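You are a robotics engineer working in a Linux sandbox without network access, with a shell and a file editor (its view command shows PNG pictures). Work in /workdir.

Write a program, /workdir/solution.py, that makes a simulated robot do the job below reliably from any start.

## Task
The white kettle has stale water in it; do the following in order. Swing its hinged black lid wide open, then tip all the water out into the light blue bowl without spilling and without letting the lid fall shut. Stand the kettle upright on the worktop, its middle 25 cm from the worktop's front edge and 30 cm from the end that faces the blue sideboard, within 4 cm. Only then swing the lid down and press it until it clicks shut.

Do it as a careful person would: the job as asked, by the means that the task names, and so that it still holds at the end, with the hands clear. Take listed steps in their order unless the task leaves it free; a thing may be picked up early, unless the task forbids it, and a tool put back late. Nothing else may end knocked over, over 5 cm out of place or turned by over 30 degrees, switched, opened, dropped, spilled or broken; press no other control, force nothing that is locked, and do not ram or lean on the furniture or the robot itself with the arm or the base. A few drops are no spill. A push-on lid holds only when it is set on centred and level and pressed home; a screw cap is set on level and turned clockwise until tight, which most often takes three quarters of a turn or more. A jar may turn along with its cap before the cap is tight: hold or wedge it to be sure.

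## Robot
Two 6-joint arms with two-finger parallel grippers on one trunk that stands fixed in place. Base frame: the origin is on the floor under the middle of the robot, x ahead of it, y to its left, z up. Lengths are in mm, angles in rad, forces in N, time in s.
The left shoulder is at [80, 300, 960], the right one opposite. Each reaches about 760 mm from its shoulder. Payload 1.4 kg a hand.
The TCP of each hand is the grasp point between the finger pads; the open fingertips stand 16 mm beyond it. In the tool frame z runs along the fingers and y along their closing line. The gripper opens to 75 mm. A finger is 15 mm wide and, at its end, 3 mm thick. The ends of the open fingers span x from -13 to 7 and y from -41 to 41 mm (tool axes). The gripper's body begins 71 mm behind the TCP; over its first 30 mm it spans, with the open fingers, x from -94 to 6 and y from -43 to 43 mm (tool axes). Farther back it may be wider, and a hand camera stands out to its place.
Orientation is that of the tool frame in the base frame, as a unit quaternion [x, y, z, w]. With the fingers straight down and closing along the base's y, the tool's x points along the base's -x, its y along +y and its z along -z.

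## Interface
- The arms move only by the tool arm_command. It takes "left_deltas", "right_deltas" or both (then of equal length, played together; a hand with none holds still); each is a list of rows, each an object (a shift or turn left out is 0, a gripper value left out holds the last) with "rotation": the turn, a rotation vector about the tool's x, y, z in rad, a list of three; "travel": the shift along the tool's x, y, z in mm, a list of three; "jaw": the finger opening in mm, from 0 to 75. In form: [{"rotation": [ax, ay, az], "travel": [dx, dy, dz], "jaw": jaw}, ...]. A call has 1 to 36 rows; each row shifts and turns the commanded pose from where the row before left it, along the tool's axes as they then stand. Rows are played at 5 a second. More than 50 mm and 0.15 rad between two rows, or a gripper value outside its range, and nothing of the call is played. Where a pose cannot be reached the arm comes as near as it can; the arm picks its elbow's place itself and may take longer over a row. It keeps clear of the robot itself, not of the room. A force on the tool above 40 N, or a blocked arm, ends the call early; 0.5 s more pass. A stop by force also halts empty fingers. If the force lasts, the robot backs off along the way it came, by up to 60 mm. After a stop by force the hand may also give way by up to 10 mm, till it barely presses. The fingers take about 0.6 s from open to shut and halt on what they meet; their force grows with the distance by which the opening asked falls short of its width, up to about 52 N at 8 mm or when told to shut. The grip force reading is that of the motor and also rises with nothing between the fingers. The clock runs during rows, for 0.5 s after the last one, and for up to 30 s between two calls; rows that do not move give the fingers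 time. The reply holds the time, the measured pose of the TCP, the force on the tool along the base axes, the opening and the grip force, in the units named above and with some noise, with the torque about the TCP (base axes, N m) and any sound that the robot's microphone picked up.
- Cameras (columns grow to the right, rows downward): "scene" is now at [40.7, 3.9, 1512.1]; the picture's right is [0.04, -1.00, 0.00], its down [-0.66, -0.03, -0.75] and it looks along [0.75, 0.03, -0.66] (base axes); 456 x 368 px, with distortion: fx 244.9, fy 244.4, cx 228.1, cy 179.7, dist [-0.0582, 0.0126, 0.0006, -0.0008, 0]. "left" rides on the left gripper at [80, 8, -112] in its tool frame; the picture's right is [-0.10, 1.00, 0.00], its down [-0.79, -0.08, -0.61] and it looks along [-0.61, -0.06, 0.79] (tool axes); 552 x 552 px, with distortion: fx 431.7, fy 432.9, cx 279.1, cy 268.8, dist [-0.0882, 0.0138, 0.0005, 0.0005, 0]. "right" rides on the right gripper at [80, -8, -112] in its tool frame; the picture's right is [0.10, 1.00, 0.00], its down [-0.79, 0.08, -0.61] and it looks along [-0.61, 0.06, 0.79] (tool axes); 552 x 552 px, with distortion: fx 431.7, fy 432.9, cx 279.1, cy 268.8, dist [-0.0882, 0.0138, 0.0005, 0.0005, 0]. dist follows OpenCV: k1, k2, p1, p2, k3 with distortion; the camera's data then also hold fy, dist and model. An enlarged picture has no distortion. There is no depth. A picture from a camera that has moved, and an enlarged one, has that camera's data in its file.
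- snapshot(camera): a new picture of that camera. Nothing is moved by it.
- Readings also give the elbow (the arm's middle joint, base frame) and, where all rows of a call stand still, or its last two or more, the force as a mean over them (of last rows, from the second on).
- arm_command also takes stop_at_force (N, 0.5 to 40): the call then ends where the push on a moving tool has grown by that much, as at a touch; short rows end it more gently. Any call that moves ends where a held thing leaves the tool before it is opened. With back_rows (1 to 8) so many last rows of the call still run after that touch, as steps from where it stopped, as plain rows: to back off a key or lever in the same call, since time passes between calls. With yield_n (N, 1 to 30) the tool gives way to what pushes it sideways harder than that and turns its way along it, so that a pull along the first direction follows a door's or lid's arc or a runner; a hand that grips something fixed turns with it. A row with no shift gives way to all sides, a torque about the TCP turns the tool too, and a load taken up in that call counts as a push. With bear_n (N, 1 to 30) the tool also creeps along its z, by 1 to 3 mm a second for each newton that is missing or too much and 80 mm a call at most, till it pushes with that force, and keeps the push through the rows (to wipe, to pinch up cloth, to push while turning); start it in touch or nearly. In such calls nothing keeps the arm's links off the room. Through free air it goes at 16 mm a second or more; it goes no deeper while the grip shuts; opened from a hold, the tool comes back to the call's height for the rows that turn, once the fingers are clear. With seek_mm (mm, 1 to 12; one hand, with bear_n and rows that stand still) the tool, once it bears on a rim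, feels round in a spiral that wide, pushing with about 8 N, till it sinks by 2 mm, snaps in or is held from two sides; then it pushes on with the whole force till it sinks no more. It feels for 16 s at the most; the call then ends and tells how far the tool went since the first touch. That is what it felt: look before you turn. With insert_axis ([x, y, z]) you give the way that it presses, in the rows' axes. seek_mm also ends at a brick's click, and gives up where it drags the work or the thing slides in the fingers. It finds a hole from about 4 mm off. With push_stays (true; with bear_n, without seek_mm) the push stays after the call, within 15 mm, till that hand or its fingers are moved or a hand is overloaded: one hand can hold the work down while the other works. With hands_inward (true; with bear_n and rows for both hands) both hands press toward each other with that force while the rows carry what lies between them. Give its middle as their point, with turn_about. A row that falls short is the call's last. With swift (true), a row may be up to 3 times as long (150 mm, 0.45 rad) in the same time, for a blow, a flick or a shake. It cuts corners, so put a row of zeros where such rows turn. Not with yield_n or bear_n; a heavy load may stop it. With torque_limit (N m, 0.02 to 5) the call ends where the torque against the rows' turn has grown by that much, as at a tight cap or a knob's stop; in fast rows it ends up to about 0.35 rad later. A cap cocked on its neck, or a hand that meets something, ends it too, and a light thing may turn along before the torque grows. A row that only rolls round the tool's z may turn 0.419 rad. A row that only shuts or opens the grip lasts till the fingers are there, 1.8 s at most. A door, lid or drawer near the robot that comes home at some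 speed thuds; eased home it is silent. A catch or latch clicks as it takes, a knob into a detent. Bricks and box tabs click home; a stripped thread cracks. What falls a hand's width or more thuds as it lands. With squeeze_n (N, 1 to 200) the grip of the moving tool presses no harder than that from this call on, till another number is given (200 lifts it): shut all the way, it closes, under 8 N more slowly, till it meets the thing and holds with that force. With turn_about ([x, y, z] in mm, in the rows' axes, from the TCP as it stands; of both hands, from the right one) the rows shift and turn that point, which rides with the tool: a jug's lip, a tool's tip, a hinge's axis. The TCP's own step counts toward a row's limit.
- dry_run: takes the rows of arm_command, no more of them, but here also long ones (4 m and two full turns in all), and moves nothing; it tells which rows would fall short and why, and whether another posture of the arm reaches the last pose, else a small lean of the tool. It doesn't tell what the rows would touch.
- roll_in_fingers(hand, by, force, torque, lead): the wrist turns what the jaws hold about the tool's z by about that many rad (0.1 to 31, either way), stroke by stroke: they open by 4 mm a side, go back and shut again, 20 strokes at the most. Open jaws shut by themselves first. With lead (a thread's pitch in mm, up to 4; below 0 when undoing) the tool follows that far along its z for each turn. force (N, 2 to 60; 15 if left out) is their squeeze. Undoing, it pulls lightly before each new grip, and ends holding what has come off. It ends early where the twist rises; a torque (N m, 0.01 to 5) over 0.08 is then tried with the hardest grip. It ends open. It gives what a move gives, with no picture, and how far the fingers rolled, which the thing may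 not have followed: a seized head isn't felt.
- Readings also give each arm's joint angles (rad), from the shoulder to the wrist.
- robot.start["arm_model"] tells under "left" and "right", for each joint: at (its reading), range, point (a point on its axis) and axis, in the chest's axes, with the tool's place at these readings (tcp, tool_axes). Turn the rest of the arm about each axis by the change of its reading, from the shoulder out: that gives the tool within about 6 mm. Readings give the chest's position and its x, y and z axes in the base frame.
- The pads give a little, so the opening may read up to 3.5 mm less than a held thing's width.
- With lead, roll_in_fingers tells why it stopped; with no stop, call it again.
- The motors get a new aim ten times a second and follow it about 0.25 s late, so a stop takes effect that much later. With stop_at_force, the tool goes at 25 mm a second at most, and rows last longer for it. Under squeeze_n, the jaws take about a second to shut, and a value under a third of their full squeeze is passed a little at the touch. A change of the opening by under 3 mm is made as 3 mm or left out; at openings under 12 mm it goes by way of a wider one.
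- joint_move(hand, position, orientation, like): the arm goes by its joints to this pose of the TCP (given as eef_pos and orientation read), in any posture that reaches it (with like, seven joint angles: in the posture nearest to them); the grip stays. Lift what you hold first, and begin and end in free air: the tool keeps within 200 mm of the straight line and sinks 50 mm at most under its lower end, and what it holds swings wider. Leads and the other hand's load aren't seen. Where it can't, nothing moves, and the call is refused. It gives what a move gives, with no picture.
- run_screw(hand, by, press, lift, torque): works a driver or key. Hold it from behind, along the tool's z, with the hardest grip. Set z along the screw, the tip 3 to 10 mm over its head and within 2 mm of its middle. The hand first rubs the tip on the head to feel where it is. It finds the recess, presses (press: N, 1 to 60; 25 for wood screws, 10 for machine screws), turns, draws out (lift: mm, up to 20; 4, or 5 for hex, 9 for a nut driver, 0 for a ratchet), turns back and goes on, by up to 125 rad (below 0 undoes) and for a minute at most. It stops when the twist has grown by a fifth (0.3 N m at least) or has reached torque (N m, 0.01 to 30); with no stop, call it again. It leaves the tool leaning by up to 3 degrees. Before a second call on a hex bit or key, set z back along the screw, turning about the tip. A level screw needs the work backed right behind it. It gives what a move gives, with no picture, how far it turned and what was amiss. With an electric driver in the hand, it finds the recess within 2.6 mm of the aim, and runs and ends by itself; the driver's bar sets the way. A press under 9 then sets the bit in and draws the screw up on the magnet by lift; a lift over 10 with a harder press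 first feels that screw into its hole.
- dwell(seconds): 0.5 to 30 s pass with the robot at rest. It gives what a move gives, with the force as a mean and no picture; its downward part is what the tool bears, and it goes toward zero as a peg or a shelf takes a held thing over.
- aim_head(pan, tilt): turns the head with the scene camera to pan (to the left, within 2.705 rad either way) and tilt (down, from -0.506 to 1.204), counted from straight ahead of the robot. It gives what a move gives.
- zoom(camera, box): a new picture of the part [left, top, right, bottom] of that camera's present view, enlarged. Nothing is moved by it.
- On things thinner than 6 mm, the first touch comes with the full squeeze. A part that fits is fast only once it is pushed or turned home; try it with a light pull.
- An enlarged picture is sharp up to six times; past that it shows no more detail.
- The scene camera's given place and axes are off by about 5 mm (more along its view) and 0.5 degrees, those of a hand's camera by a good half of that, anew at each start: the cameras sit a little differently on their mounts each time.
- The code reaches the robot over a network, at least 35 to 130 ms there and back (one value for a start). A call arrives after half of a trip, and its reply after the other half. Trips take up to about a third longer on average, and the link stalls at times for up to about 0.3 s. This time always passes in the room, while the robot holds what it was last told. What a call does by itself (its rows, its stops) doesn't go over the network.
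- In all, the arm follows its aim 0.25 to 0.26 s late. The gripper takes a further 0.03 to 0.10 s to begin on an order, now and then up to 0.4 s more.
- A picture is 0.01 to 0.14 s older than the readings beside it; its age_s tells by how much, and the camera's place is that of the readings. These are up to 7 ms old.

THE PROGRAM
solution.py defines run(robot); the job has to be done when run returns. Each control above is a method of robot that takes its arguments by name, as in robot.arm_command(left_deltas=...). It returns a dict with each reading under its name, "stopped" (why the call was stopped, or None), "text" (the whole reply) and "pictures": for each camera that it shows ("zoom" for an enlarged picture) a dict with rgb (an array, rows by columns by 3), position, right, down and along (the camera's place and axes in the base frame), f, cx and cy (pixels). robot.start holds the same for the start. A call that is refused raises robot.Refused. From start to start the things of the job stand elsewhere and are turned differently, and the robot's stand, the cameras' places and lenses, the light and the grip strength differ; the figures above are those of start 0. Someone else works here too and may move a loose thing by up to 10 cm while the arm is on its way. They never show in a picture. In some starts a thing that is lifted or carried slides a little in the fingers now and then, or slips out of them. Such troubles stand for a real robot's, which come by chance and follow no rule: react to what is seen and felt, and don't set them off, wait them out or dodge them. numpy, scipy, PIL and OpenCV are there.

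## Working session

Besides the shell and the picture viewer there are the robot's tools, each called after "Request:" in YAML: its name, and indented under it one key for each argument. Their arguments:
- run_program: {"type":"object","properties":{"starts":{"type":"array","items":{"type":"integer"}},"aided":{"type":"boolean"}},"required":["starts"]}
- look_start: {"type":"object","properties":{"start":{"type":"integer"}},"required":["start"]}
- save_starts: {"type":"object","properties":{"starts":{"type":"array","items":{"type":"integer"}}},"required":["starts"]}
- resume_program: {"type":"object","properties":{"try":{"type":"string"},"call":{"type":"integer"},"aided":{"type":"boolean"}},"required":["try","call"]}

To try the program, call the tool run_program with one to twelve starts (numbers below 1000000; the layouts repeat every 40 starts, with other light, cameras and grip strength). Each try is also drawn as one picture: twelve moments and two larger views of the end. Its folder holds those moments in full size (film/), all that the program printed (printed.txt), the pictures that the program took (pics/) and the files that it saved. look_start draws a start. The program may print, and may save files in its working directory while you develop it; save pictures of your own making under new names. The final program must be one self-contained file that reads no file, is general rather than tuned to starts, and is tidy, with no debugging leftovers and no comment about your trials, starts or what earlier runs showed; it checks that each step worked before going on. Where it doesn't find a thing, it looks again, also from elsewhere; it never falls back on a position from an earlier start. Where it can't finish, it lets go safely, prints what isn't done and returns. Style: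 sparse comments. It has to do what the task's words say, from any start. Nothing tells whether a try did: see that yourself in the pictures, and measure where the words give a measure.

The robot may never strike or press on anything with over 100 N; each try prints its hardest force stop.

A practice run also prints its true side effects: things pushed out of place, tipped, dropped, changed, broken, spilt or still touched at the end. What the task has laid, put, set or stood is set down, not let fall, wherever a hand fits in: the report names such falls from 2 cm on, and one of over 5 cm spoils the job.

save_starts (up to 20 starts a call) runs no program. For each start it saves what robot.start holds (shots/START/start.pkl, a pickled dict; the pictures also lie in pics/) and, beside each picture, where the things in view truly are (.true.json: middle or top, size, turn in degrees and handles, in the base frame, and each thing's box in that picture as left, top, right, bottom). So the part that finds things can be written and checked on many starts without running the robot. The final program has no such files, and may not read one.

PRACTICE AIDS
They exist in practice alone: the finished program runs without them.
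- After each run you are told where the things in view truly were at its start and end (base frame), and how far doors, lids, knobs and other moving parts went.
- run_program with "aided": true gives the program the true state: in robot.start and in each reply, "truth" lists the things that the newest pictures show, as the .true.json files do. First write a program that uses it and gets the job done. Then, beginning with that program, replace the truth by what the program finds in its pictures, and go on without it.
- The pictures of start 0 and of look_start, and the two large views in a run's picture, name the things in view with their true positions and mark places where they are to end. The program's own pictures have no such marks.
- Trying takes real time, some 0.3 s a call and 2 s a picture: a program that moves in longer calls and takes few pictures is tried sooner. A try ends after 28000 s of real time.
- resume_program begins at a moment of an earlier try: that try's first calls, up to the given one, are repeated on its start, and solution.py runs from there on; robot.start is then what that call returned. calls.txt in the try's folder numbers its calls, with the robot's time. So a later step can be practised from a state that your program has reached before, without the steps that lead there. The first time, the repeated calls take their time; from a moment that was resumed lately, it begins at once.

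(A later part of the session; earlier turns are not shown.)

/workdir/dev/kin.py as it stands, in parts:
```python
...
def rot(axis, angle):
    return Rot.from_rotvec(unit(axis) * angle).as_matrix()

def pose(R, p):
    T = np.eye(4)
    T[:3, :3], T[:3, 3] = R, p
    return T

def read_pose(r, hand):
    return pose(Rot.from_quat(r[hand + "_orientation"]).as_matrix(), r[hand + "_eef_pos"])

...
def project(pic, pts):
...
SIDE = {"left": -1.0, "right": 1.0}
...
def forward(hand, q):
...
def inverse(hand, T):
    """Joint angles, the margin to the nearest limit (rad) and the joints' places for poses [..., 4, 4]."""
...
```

View /workdir/view/a.png

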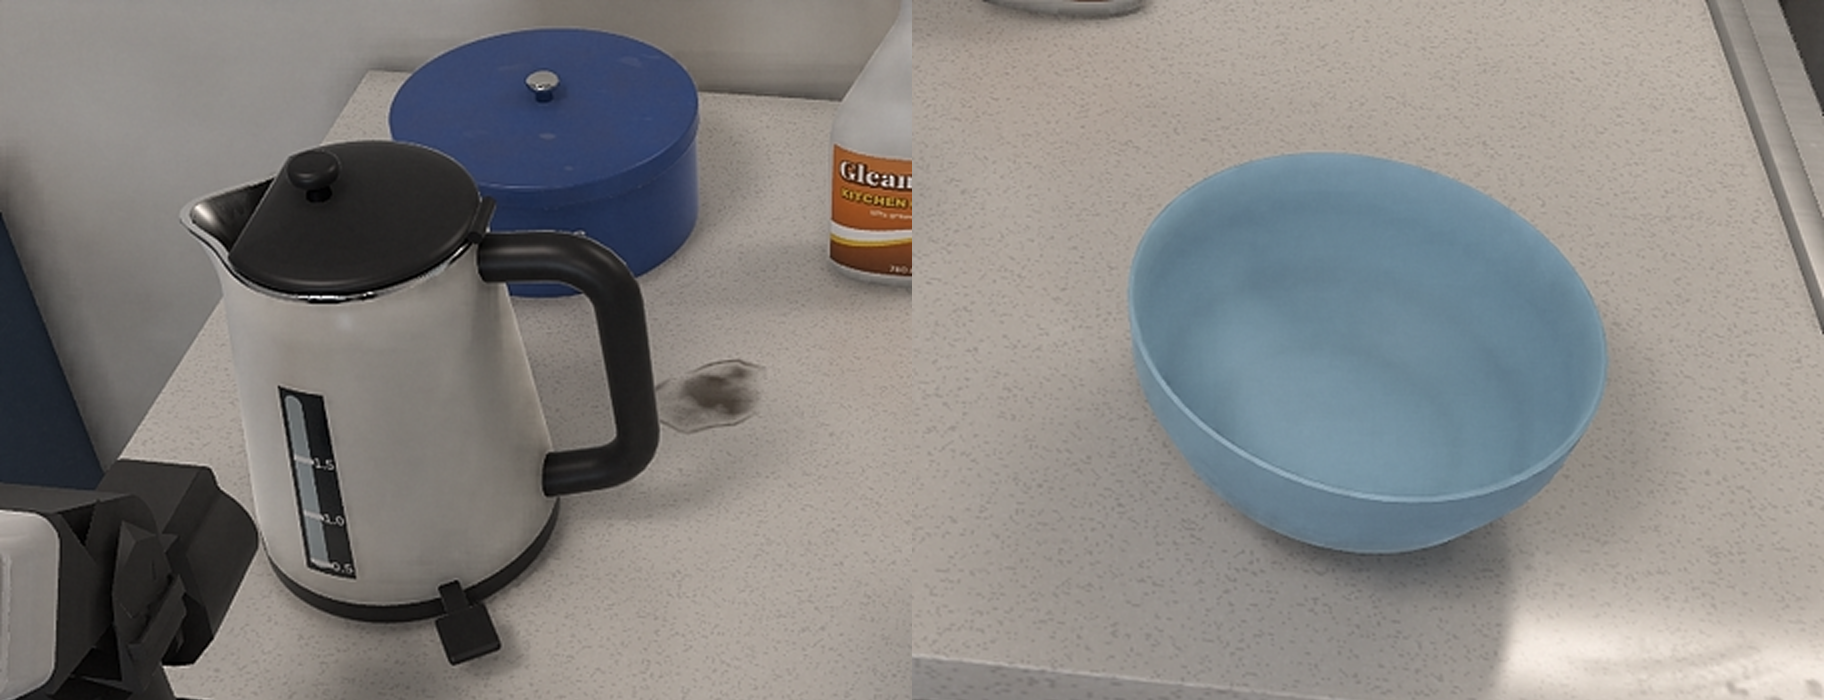

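```bash
cd /workdir; cat > dev/exp2.py <<'EOF'
import pickle
def run(robot):
    s = robot.start
    log=[s]
    tr = {t['name']:t for t in s['truth']}
    sc=s['pictures']['scene']
    for c,w in ((np.array(tr['kettle']['centre'])+[0,0,15],175),(tr['kettle lid']['centre'],110)):
        cx,cy=project(sc,c)[0]
        h=sc['f']*w/np.linalg.norm(np.array(c)-sc['position'])
        r = robot.zoom(camera="scene", box=[cx-h*1.24,cy-h,cx+h*1.24,cy+h]); log.append(r)
    pickle.dump(log,open('log.pkl','wb'))
EOF
cat dev/kin.py dev/exp2.py > solution.py
```

```text
(no output)
```

Request:
run_program:
  starts: [5,18,14,11]
  aided: true

```text
start 5: the program ran to its end; ended at 0 s after 2 calls; force stops 0; side effects: none; picture: runs/005_start5/film.png
truly, at the start (base frame, mm): kettle lid middle [627.0, 121.0, 1109.0], turned to -0.0 degrees (shut 0.0, open 82.0); kettle middle [599.0, 122.0, 1008.0], turned -180.0 degrees; bowl middle [661.0, -86.0, 951.0], turned -20.0 degrees; kettle switch middle [575.0, 219.0, 932.0], turned to -0.0 degrees (shut 0.0, open 14.0); sink counter cupboard door middle [477.0, 128.0, 515.0], turned to 0.0 degrees (shut 0.0, open 94.0)
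truly, at the end (base frame, mm): kettle lid middle [627.0, 121.0, 1109.0], turned to -0.0 degrees (shut 0.0, open 82.0); kettle middle [599.0, 122.0, 1008.0], turned -180.0 degrees; bowl middle [661.0, -86.0, 951.0], turned -20.0 degrees; kettle switch middle [575.0, 219.0, 932.0], turned to -0.0 degrees (shut 0.0, open 14.0); sink counter cupboard door middle [477.0, 128.0, 515.0], turned to 0.0 degrees (shut 0.0, open 94.0)
truly, parts that move: kettle lid turns from 0 (shut) to 82 (open) degrees: -0 at the start, -0 to -0 on the way, -0 at the end; kettle switch turns from 0 (shut) to 14 (open) degrees: -0 at the start, -0 to -0 on the way, -0 at the end; sink counter cupboard door turns from 0 (shut) to 94 (open) degrees: 0 at the start, 0 to 0 on the way, 0 at the end

start 18: the program ran to its end; ended at 0 s after 2 calls; force stops 0; side effects: none; picture: runs/005_start18/film.png
truly, at the start (base frame, mm): kettle lid middle [585.0, 62.0, 1109.0], turned to -0.0 degrees (shut 0.0, open 82.0); kettle middle [587.0, 90.0, 1008.0], turned 86.0 degrees; bowl middle [731.0, -218.0, 951.0], turned -89.0 degrees; left sink counter worktop top [738.0, -27.0, 910.0], turned -90.0 degrees
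truly, at the end (base frame, mm): kettle lid middle [585.0, 62.0, 1109.0], turned to -0.0 degrees (shut 0.0, open 82.0); kettle middle [587.0, 90.0, 1008.0], turned 86.0 degrees; bowl middle [731.0, -218.0, 951.0], turned -89.0 degrees; left sink counter worktop top [738.0, -27.0, 910.0], turned -90.0 degrees
truly, parts that move: kettle lid turns from 0 (shut) to 82 (open) degrees: -0 at the start, -0 to -0 on the way, -0 at the end

start 14: the program ran to its end; ended at 0 s after 2 calls; force stops 0; side effects: none; picture: runs/005_start14/film.png
truly, at the start (base frame, mm): kettle lid middle [534.0, 247.0, 1109.0], turned to -0.0 degrees (shut 0.0, open 82.0); kettle middle [562.0, 245.0, 1008.0], turned -3.0 degrees; bowl middle [660.0, -111.0, 951.0], turned -119.0 degrees; left sink counter worktop top [738.0, 73.0, 910.0], turned -90.0 degrees; kettle switch middle [581.0, 148.0, 932.0], turned to -0.0 degrees (shut 0.0, open 14.0); sink counter cupboard door middle [477.0, 128.0, 515.0], turned to 0.0 degrees (shut 0.0, open 94.0)
truly, at the end (base frame, mm): kettle lid middle [534.0, 247.0, 1109.0], turned to -0.0 degrees (shut 0.0, open 82.0); kettle middle [562.0, 245.0, 1008.0], turned -3.0 degrees; bowl middle [660.0, -111.0, 951.0], turned -119.0 degrees; left sink counter worktop top [738.0, 73.0, 910.0], turned -90.0 degrees; kettle switch middle [581.0, 148.0, 932.0], turned to -0.0 degrees (shut 0.0, open 14.0); sink counter cupboard door middle [477.0, 128.0, 515.0], turned to 0.0 degrees (shut 0.0, open 94.0)
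truly, parts that move: kettle lid turns from 0 (shut) to 82 (open) degrees: -0 at the start, -0 to -0 on the way, -0 at the end; kettle switch turns from 0 (shut) to 14 (open) degrees: -0 at the start, -0 to -0 on the way, -0 at the end; sink counter cupboard door turns from 0 (shut) to 94 (open) degrees: 0 at the start, 0 to 0 on the way, 0 at the end

start 11: the program ran to its end; ended at 0 s after 2 calls; force stops 0; side effects: none; picture: runs/005_start11/film.png
truly, at the start (base frame, mm): kettle lid middle [511.0, 67.0, 1109.0], turned to -0.0 degrees (shut 0.0, open 82.0); kettle middle [527.0, 43.0, 1008.0], turned -54.0 degrees; bowl middle [547.0, -226.0, 951.0], turned 62.0 degrees; kettle switch middle [463.0, -32.0, 932.0], turned to -0.0 degrees (shut 0.0, open 14.0); sink counter cupboard door middle [477.0, 128.0, 515.0], turned to 0.0 degrees (shut 0.0, open 94.0)
truly, at the end (base frame, mm): kettle lid middle [511.0, 67.0, 1109.0], turned to -0.0 degrees (shut 0.0, open 82.0); kettle middle [527.0, 43.0, 1008.0], turned -54.0 degrees; bowl middle [547.0, -226.0, 951.0], turned 62.0 degrees; kettle switch middle [463.0, -32.0, 932.0], turned to -0.0 degrees (shut 0.0, open 14.0); sink counter cupboard door middle [477.0, 128.0, 515.0], turned to 0.0 degrees (shut 0.0, open 94.0)
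truly, parts that move: kettle lid turns from 0 (shut) to 82 (open) degrees: -0 at the start, -0 to -0 on the way, -0 at the end; kettle switch turns from 0 (shut) to 14 (open) degrees: -0 at the start, -0 to -0 on the way, -0 at the end; sink counter cupboard door turns from 0 (shut) to 94 (open) degrees: 0 at the start, 0 to 0 on the way, 0 at the end
```

```bash
cd /workdir; cat > dev/rect.py <<'EOF'
exec(open('dev/kin.py').read())
import pickle,cv2,sys
def kframe(tr):
    l=np.array(tr['kettle lid']['centre']); k=np.array(tr['kettle']['centre']); p=np.array(tr['kettle lid']['pivot'])
    a=np.radians(tr['kettle']['yaw']); R=rot([0,0,1],a)
    c=(l-4*R[:,0]+k-32*R[:,0]+p-62*R[:,0])/3; c[2]=910
    return pose(R,c)
def rectify(pic,K,plane,sc=3):
    if plane=='side':
        xs=np.arange(-110,160,1/sc); zs=np.arange(250,-20,-1/sc)
        X,Z=np.meshgrid(xs,zs); P=np.stack([X,0*X,Z],-1)
    else:
        xs=np.arange(-110,160,1/sc); zs=np.arange(135,-135,-1/sc)
        X,Z=np.meshgrid(xs,zs); P=np.stack([X,Z,0*X+plane],-1)
    uv=project(pic,P.reshape(-1,3)@K[:3,:3].T+K[:3,3]).reshape(X.shape+(2,)).astype(np.float32)
    im=cv2.remap(pic['rgb'][:,:,::-1].copy(),uv[...,0],uv[...,1],cv2.INTER_CUBIC)
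    im=(255*(im/255.)**0.6).astype(np.uint8)
    for x in range(-100,160,20):
        u=int((x-xs[0])*sc); im[::4,u]=(0,255,255); cv2.putText(im,str(x),(u+2,12),0,0.4,(0,0,255),1)
    for z in range(-120,250,20):
        v=int((zs[0]-z)*sc)
        if 0<=v<len(zs): im[v,::4]=(0,255,255); cv2.putText(im,str(z),(2,v-2),0,0.4,(0,0,255),1)
    return im
if __name__=='__main__':
    log=pickle.load(open('runs/005_start18/log.pkl','rb')); K=kframe({t['name']:t for t in log[0]['truth']})
    a=rectify(log[1]['pictures']['zoom'],K,'side')
    log=pickle.load(open('runs/005_start11/log.pkl','rb')); K=kframe({t['name']:t for t in log[0]['truth']})
    b=rectify(log[2]['pictures']['zoom'],K,198)
    cv2.imwrite('view/a.png',np.hstack([a,b]))
    ims=[]
    for s in (5,18,14,11):
        log=pickle.load(open(f'runs/005_start{s}/log.pkl','rb'))
        ims.append(np.vstack([cv2.resize(log[i]['pictures']['zoom']['rgb'][:,:,::-1],(456,368)) for i in (1,2)]))
    cv2.imwrite('view/b.png',np.hstack(ims))
EOF
python3 dev/rect.py
```

```text
(no output)
```

View /workdir/view/a.png

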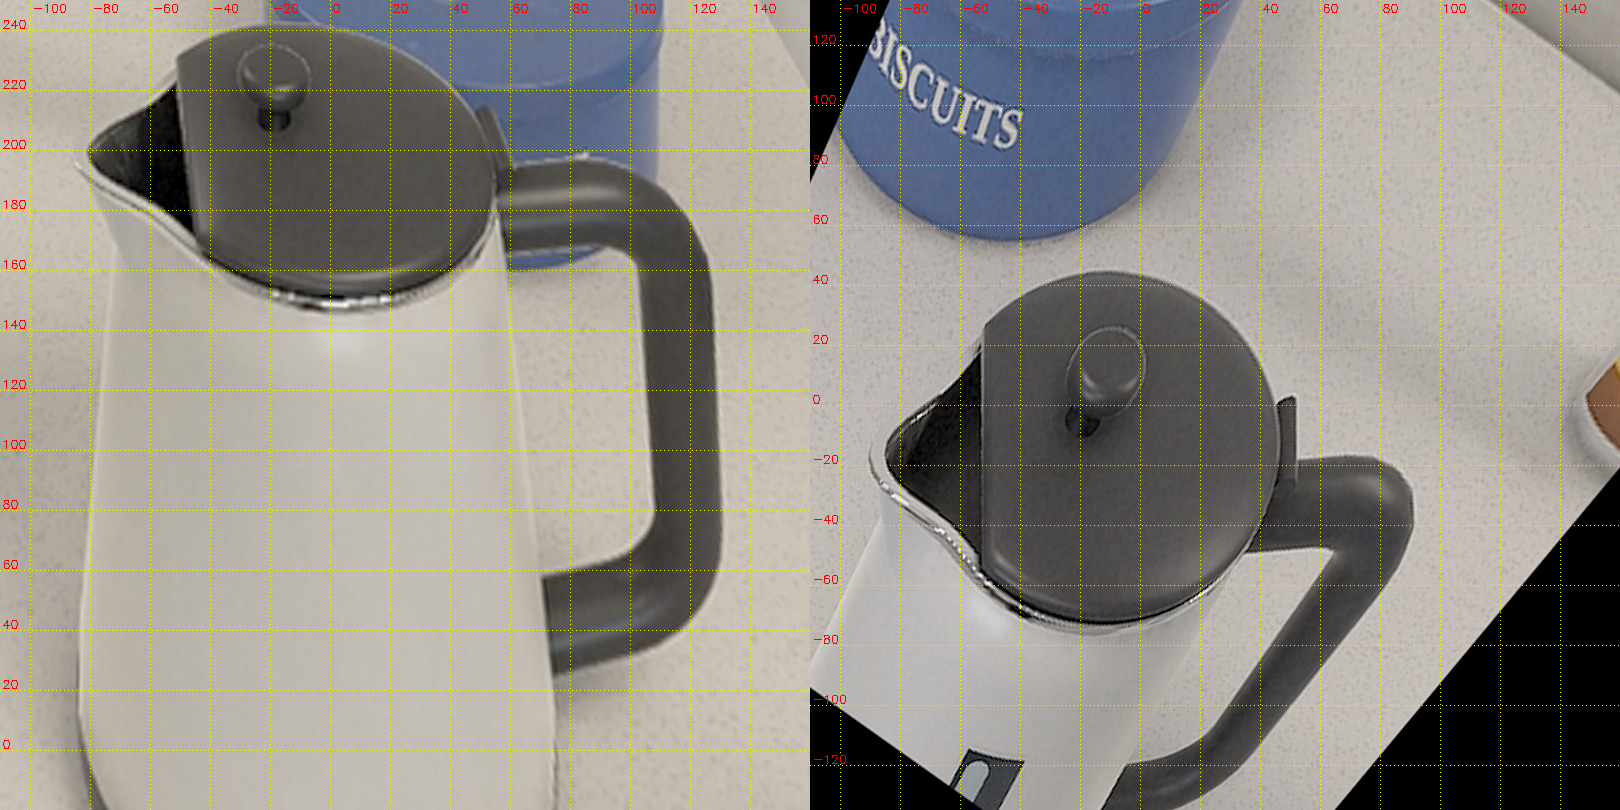

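View /workdir/view/b.png

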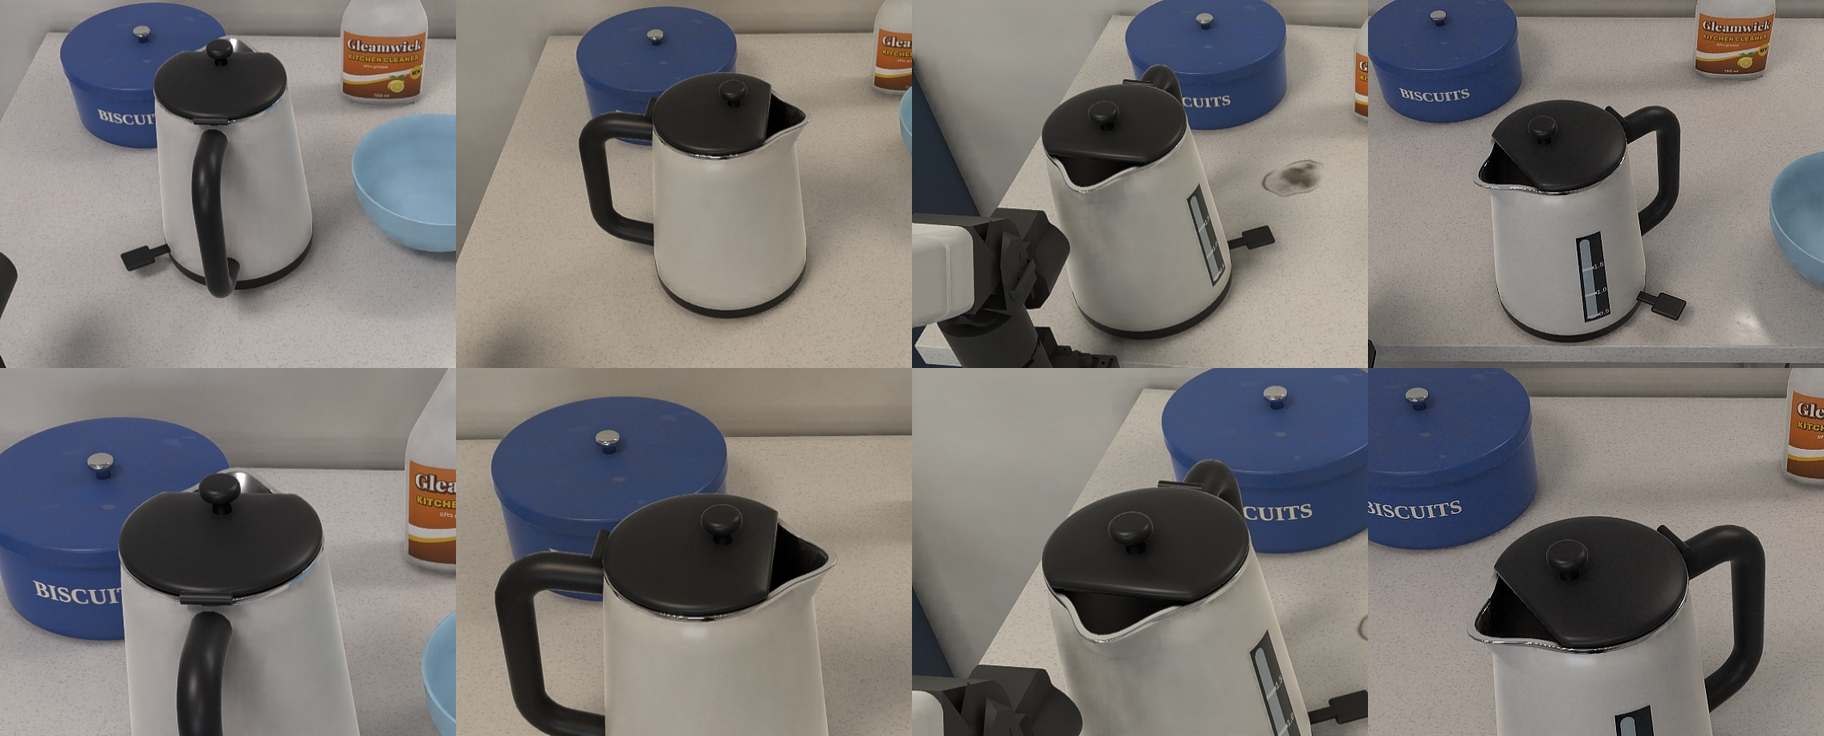

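```bash
cd /workdir
cat > dev/mot.py <<'EOF'
import pickle
np.set_printoptions(precision=3, suppress=True, linewidth=200)
def aim(az, down, roll=0.0):
    """tool frame: fingers along azimuth az, pitched down, camera below"""
    return rot([0,0,1], np.radians(az)) @ rot([0,1,0], np.radians(90+down)) @ rot([0,0,1], np.radians(roll))

def line(A, B, step=20, turn=0.1):
    rv = Rot.from_matrix(A[:3,:3].T@B[:3,:3]).as_rotvec()
    n = int(max(1, np.ceil(np.linalg.norm(B[:3,3]-A[:3,3])/step), np.ceil(np.linalg.norm(rv)/turn)))
    return [pose(A[:3,:3]@Rot.from_rotvec(rv*i/n).as_matrix(), A[:3,3]+(B[:3,3]-A[:3,3])*i/n) for i in range(1,n+1)]

def jline(hand, A, B, step=0.06):
    qa, qb = inverse(hand, A)[0], inverse(hand, B)[0]
    n = int(max(1, np.ceil(np.abs(qb-qa).max()/step)))
    return [forward(hand, qa+(qb-qa)*i/n) for i in range(1,n+1)]

class Bot:
    def __init__(s, robot):
        s.robot=robot; s.r=robot.start; s.log=[]; s.truth={t['name']:t for t in robot.start.get('truth',[])}
    def T(s,h): return read_pose(s.r,h)
    def note(s,r):
        for t in r.get('truth',[]): s.truth[t['name']]=t
    def play(s,h,path,jaw=None,tag='',**kw):
        P=s.T(h); rows=[]
        for Q in path:
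            D=np.linalg.inv(P)@Q; P=Q
            row={"travel":D[:3,3].tolist(),"rotation":Rot.from_matrix(D[:3,:3]).as_rotvec().tolist()}
            if jaw is not None: row['jaw']=jaw
            rows.append(row)
        for i in range(0,len(rows),36):
            s.r=s.robot.arm_command(**{h+'_deltas':rows[i:i+36]},**kw); s.note(s.r)
        M=s.T(h)
        extra=[l for l in s.r['text'].split('\n') if not l.startswith(('left_','right_','chest','head','clock','left joints','right joints'))]
        print(f"{tag} t={s.r['clock']} {h} p={M[:3,3]} err={(M[:3,3]-P[:3,3]).round(1)} rerr={np.degrees(Rot.from_matrix(M[:3,:3]@P[:3,:3].T).as_rotvec()).round(1)} F={s.r[h+'_force']} M={s.r[h+'_moment']} w={s.r[h+'_gripper_width']} g={s.r[h+'_grip_force']}", s.r['stopped'] or '', *extra)
        return s.r
    def snap(s,cam,tag=''):
        r=s.robot.snapshot(camera=cam); s.note(r); s.log.append(dict(tag=tag,cam=cam,pic=r['pictures'][cam],r={k:v for k,v in s.r.items() if k!='pictures'},truth=dict(s.truth))); return r['pictures'][cam]
    def zoom(s,c,w,tag=''):
        sc=s.robot.start['pictures']['scene'] if not hasattr(s,'sc') else s.sc
        cx,cy=project(sc,c)[0]; h=sc['f']*w/np.linalg.norm(np.array(c)-sc['position'])
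        r=s.robot.zoom(camera="scene", box=[max(0,cx-h*1.24),max(0,cy-h),min(455,cx+h*1.24),min(367,cy+h)]); s.note(r)
        s.log.append(dict(tag=tag,cam='zoom',pic=r['pictures']['zoom'],r={k:v for k,v in s.r.items() if k!='pictures'},truth=dict(s.truth))); return r['pictures']['zoom']
    def save(s): pickle.dump(s.log,open('log.pkl','wb'))
    def K(s):
        tr=s.truth; l=np.array(tr['kettle lid']['pivot']); k=np.array(tr['kettle']['centre'])
        R=rot([0,0,1],np.radians(tr['kettle']['yaw'])); c=(k-28*R[:,0]+l-58*R[:,0])/2; c[2]=910
        return pose(R,c)
    def ready(s,h):
        sg=-SIDE[h]
        A=s.T(h); B=pose(aim(0,60),[300,300*sg,1050]); C=pose(aim(0,20),[370,300*sg,1150])
        s.play(h,line(A,B,30)+line(B,C,30),tag='ready')
def at(K,p): return K[:3,:3]@np.asarray(p,float)+K[:3,3]
def back(T,d): return pose(T[:3,:3],T[:3,3]-d*T[:3,2])
EOF
cat > dev/exp3.py <<'EOF'
def run(robot):
    b=Bot(robot); K=b.K(); yaw=b.truth['kettle']['yaw']
    for h in ('left','right'): b.ready(h)
    G=pose(aim(yaw+90,20),at(K,[-16,0,222]))
    H=pose(aim(yaw+90+45,15),at(K,[122,0,130]))
    for h,T in (('left',G),('right',H)):
        for d in (150,80):
            P=back(T,d); print(inverse(h,P)[:2])
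            b.play(h,jline(h,b.T(h),P),tag='go')
            b.play(h,[b.T(h)]*2,tag='still')
            b.play(h,line(b.T(h),P),tag='fix')
            b.play(h,line(b.T(h),P),tag='fix')
            b.snap(h,f'{h}{d}')
        b.zoom(P[:3,3]-60*P[:3,2],200)
    b.save()
EOF
cat dev/kin.py dev/mot.py dev/exp3.py > solution.py
python3 - <<'EOF'
exec(open('/workdir/dev/kin.py').read()); exec(open('/workdir/dev/mot.py').read())
A=pose(aim(0,90),[307,300,885]);B=pose(aim(0,60),[300,300,1050]); C=pose(aim(0,20),[370,300,1150])
print(A)
for T in line(A,B,30)+line(B,C,30): print(inverse('left',T)[:2])
EOF
```

```text
[[ -1.   0.   0. 307.]
 [  0.   1.   0. 300.]
 [ -0.   0.  -1. 885.]
 [  0.   0.   0.   1.]]
(array([-0.   ,  0.022,  2.062,  0.969,  1.571, -0.   ]), np.float64(0.5665537538316068))
(array([-0.   , -0.087,  2.052,  1.002,  1.571, -0.   ]), np.float64(0.5340412780152239))
(array([-0.   , -0.184,  2.029,  1.035,  1.571, -0.   ]), np.float64(0.5011256186987145))
(array([-0.   , -0.268,  1.994,  1.066,  1.571, -0.   ]), np.float64(0.47009354615468335))
(array([-0.   , -0.339,  1.951,  1.093,  1.571, -0.   ]), np.float64(0.44262952462603256))
(array([-0.   , -0.398,  1.9  ,  1.116,  1.571, -0.   ]), np.float64(0.41986730449514864))
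(array([-0.   , -0.437,  1.9  ,  1.055,  1.571, -0.   ]), np.float64(0.4813244294097434))
(array([-0.   , -0.474,  1.907,  0.985,  1.571, -0.   ]), np.float64(0.5510413962527567))
(array([-0.   , -0.509,  1.921,  0.907,  1.571, -0.   ]), np.float64(0.6291120398916847))
(array([-0.   , -0.541,  1.94 ,  0.82 ,  1.571, -0.   ]), np.float64(0.7156158693206309))
(array([-0.   , -0.571,  1.965,  0.725,  1.571, -0.   ]), np.float64(0.8106240414296837))
(array([-0.   , -0.597,  1.995,  0.622,  1.571, -0.   ]), np.float64(0.9142047127170134))
(array([-0.   , -0.618,  2.028,  0.51 ,  1.571, -0.   ]), np.float64(0.9179174261102075))
```

Request:
run_program:
  starts: [21]
  aided: true

```text
start 21: the program ran to its end; ended at 26 s after 24 calls; force stops 0; side effects: none; picture: runs/006_start21/film.png
truly, at the start (base frame, mm): kettle lid middle [564.0, 103.0, 1109.0], turned to -0.0 degrees (shut 0.0, open 82.0); kettle middle [554.0, 76.0, 1008.0], turned -110.0 degrees; bowl middle [534.0, -206.0, 951.0], turned 83.0 degrees; kettle switch middle [455.0, 87.0, 932.0], turned to -0.0 degrees (shut 0.0, open 14.0)
truly, at the end (base frame, mm): kettle lid middle [564.0, 103.0, 1109.0], turned to -0.0 degrees (shut 0.0, open 82.0); kettle middle [554.0, 76.0, 1008.0], turned -110.0 degrees; bowl middle [534.0, -206.0, 951.0], turned 83.0 degrees; kettle switch middle [455.0, 87.0, 932.0], turned to -0.0 degrees (shut 0.0, open 14.0); lid middle [878.0, 210.0, 998.0], turned -90.0 degrees
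truly, parts that move: kettle lid turns from 0 (shut) to 82 (open) degrees: -0 at the start, -0 to -0 on the way, -0 at the end; kettle switch turns from 0 (shut) to 14 (open) degrees: -0 at the start, -0 to -0 on the way, -0 at the end
t=8.4 left p=[ 433.4  166.7 1182.7] err=[-3.3  1.  -0.6] rerr=[0.2 0.4 0.1] F=[-3.4, 2.2, -3.6] M=[-0.02, 0.02, 0.01] w=75.0 g=0.1 
still t=9.4 left p=[ 433.3  166.3 1182.8] err=[-0.1 -0.4  0.1] rerr=[ 0.1 -0.  -0.1] F=[-1.9, 1.3, -2.6] M=[0.01, 0.02, 0.0] w=75.0 g=0.0 
fix t=10.2 left p=[ 435.8  165.6 1185.2] err=[-0.9 -0.1  1.9] rerr=[-0.1 -0.4  0.2] F=[-2.4, 0.3, -1.3] M=[0.01, 0.06, 0.0] w=75.0 g=0.1 
fix t=11.0 left p=[ 437.3  165.3 1182.5] err=[ 0.6 -0.4 -0.8] rerr=[ 0.1 -0.1 -0.2] F=[-2.7, -0.8, -0.4] M=[-0.02, 0.04, 0.03] w=75.0 g=0.0 
(array([ 0.341, -0.039,  1.613,  0.345,  1.563, -0.003]), np.float64(1.1684972127554913))
go t=12.6 left p=[ 498.   142.4 1157.2] err=[-0.5 -0.8 -2.2] rerr=[ 0.   0.4 -0.3] F=[-2.4, 0.8, -2.9] M=[0.03, 0.17, -0.01] w=75.0 g=0.0 
still t=13.6 left p=[ 498.1  142.9 1157.3] err=[0.1 0.5 0.1] rerr=[0. 0. 0.] F=[-3.8, 0.8, -2.2] M=[0.01, 0.06, 0.02] w=75.0 g=0.0 
fix t=14.4 left p=[ 498.9  143.1 1159.4] err=[ 0.4 -0.1  0. ] rerr=[-0.1  0.  -0.1] F=[-3.6, 0.8, -1.8] M=[0.04, 0.06, -0.04] w=75.0 g=0.1 
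fix t=15.2 left p=[ 498.9  143.1 1159.5] err=[ 0.4 -0.1  0.1] rerr=[-0.1  0.  -0.1] F=[-2.2, 0.6, -2.5] M=[0.01, 0.04, -0.03] w=75.0 g=0.1 
(array([ 0.697, -0.338,  2.248, -0.069,  1.822,  0.069]), np.float64(0.8060826000675609))
go t=18.4 right p=[ 389.9  -74.8 1080.7] err=[-0.8 -1.3  1.9] rerr=[-0.4 -0.3  0.3] F=[-0.3, -0.8, 1.2] M=[-0.04, 0.02, 0.09] w=75.0 g=0.1 
still t=19.4 right p=[ 389.8  -74.7 1080.6] err=[-0.1  0.1 -0.1] rerr=[0.1 0.  0.1] F=[0.0, -0.7, 0.3] M=[-0.05, 0.06, 0.07] w=75.0 g=0.0 
fix t=20.2 right p=[ 390.8  -73.5 1080.4] err=[ 0.1 -0.   1.6] rerr=[ 0.1 -0.7  0. ] F=[1.3, -0.8, 2.6] M=[-0.06, 0.06, 0.06] w=75.0 g=0.1 
fix t=21.0 right p=[ 391.4  -74.1 1076.1] err=[ 0.7 -0.6 -2.7] rerr=[ 0.   0.4 -0.3] F=[-3.8, -2.1, -2.8] M=[0.06, -0.15, -0.01] w=75.0 g=0.1 
(array([ 0.642, -0.062,  2.104, -0.204,  1.77 ,  0.054]), np.float64(0.9502920455463189))
go t=22.7 right p=[ 448.9  -45.2 1056.1] err=[-3.  -0.3 -4.6] rerr=[-0.2  1.  -0.1] F=[-3.8, -2.0, -1.3] M=[-0.02, 0.06, -0.05] w=75.0 g=0.1 
still t=23.7 right p=[ 449.6  -45.1 1055.8] err=[ 0.7  0.1 -0.3] rerr=[-0.1 -0.   0.1] F=[-2.5, -1.4, -0.8] M=[-0.03, 0.09, -0.04] w=75.0 g=0.0 
fix t=24.5 right p=[ 451.4  -43.7 1061.2] err=[-0.5  1.2  0.5] rerr=[ 0.1 -0.1 -0. ] F=[-3.2, -1.9, -2.8] M=[0.02, 0.01, -0.01] w=75.0 g=0.0 
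fix t=25.3 right p=[ 452.5  -44.3 1062.5] err=[0.6 0.6 1.8] rerr=[ 0.1 -0.2 -0.2] F=[-2.9, -1.0, -1.3] M=[0.0, 0.07, -0.05] w=75.0 g=0.0
```

```bash
cd /workdir; cat > dev/show.py <<'EOF'
import sys,pickle,cv2,numpy as np
exec(open('/workdir/dev/kin.py').read())
def sheet(ims,cols,w=456,out='/workdir/view/a.png'):
    ims=[cv2.resize(i,(w,int(i.shape[0]*w/i.shape[1])),interpolation=cv2.INTER_AREA if i.shape[1]>w else cv2.INTER_CUBIC) for i in ims]
    while len(ims)%cols: ims.append(ims[0]*0)
    rows=[]
    for r in range(len(ims)//cols):
        g=ims[r*cols:r*cols+cols]; h=max(i.shape[0] for i in g)
        rows.append(np.hstack([np.pad(i,((0,h-i.shape[0]),(0,0),(0,0))) for i in g]))
    cv2.imwrite(out,np.vstack(rows))
if __name__=='__main__':
    log=pickle.load(open(sys.argv[1]+'/log.pkl','rb'))
    cols=int(sys.argv[2]); w=int(sys.argv[3])
    idx=[int(a) for a in sys.argv[4:]] or range(len(log))
    ims=[]
    for i in idx:
        e=log[i]; im=e['pic']['rgb'][:,:,::-1].copy(); im=(255*(im/255.)**0.8).astype(np.uint8)
        cv2.putText(im,f"{i} {e['tag']}",(5,20),0,0.6,(0,0,255),2); ims.append(im)
    sheet(ims,cols,w)
EOF
python3 dev/show.py runs/006_start21 3 552
```

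```text
(no output)
```

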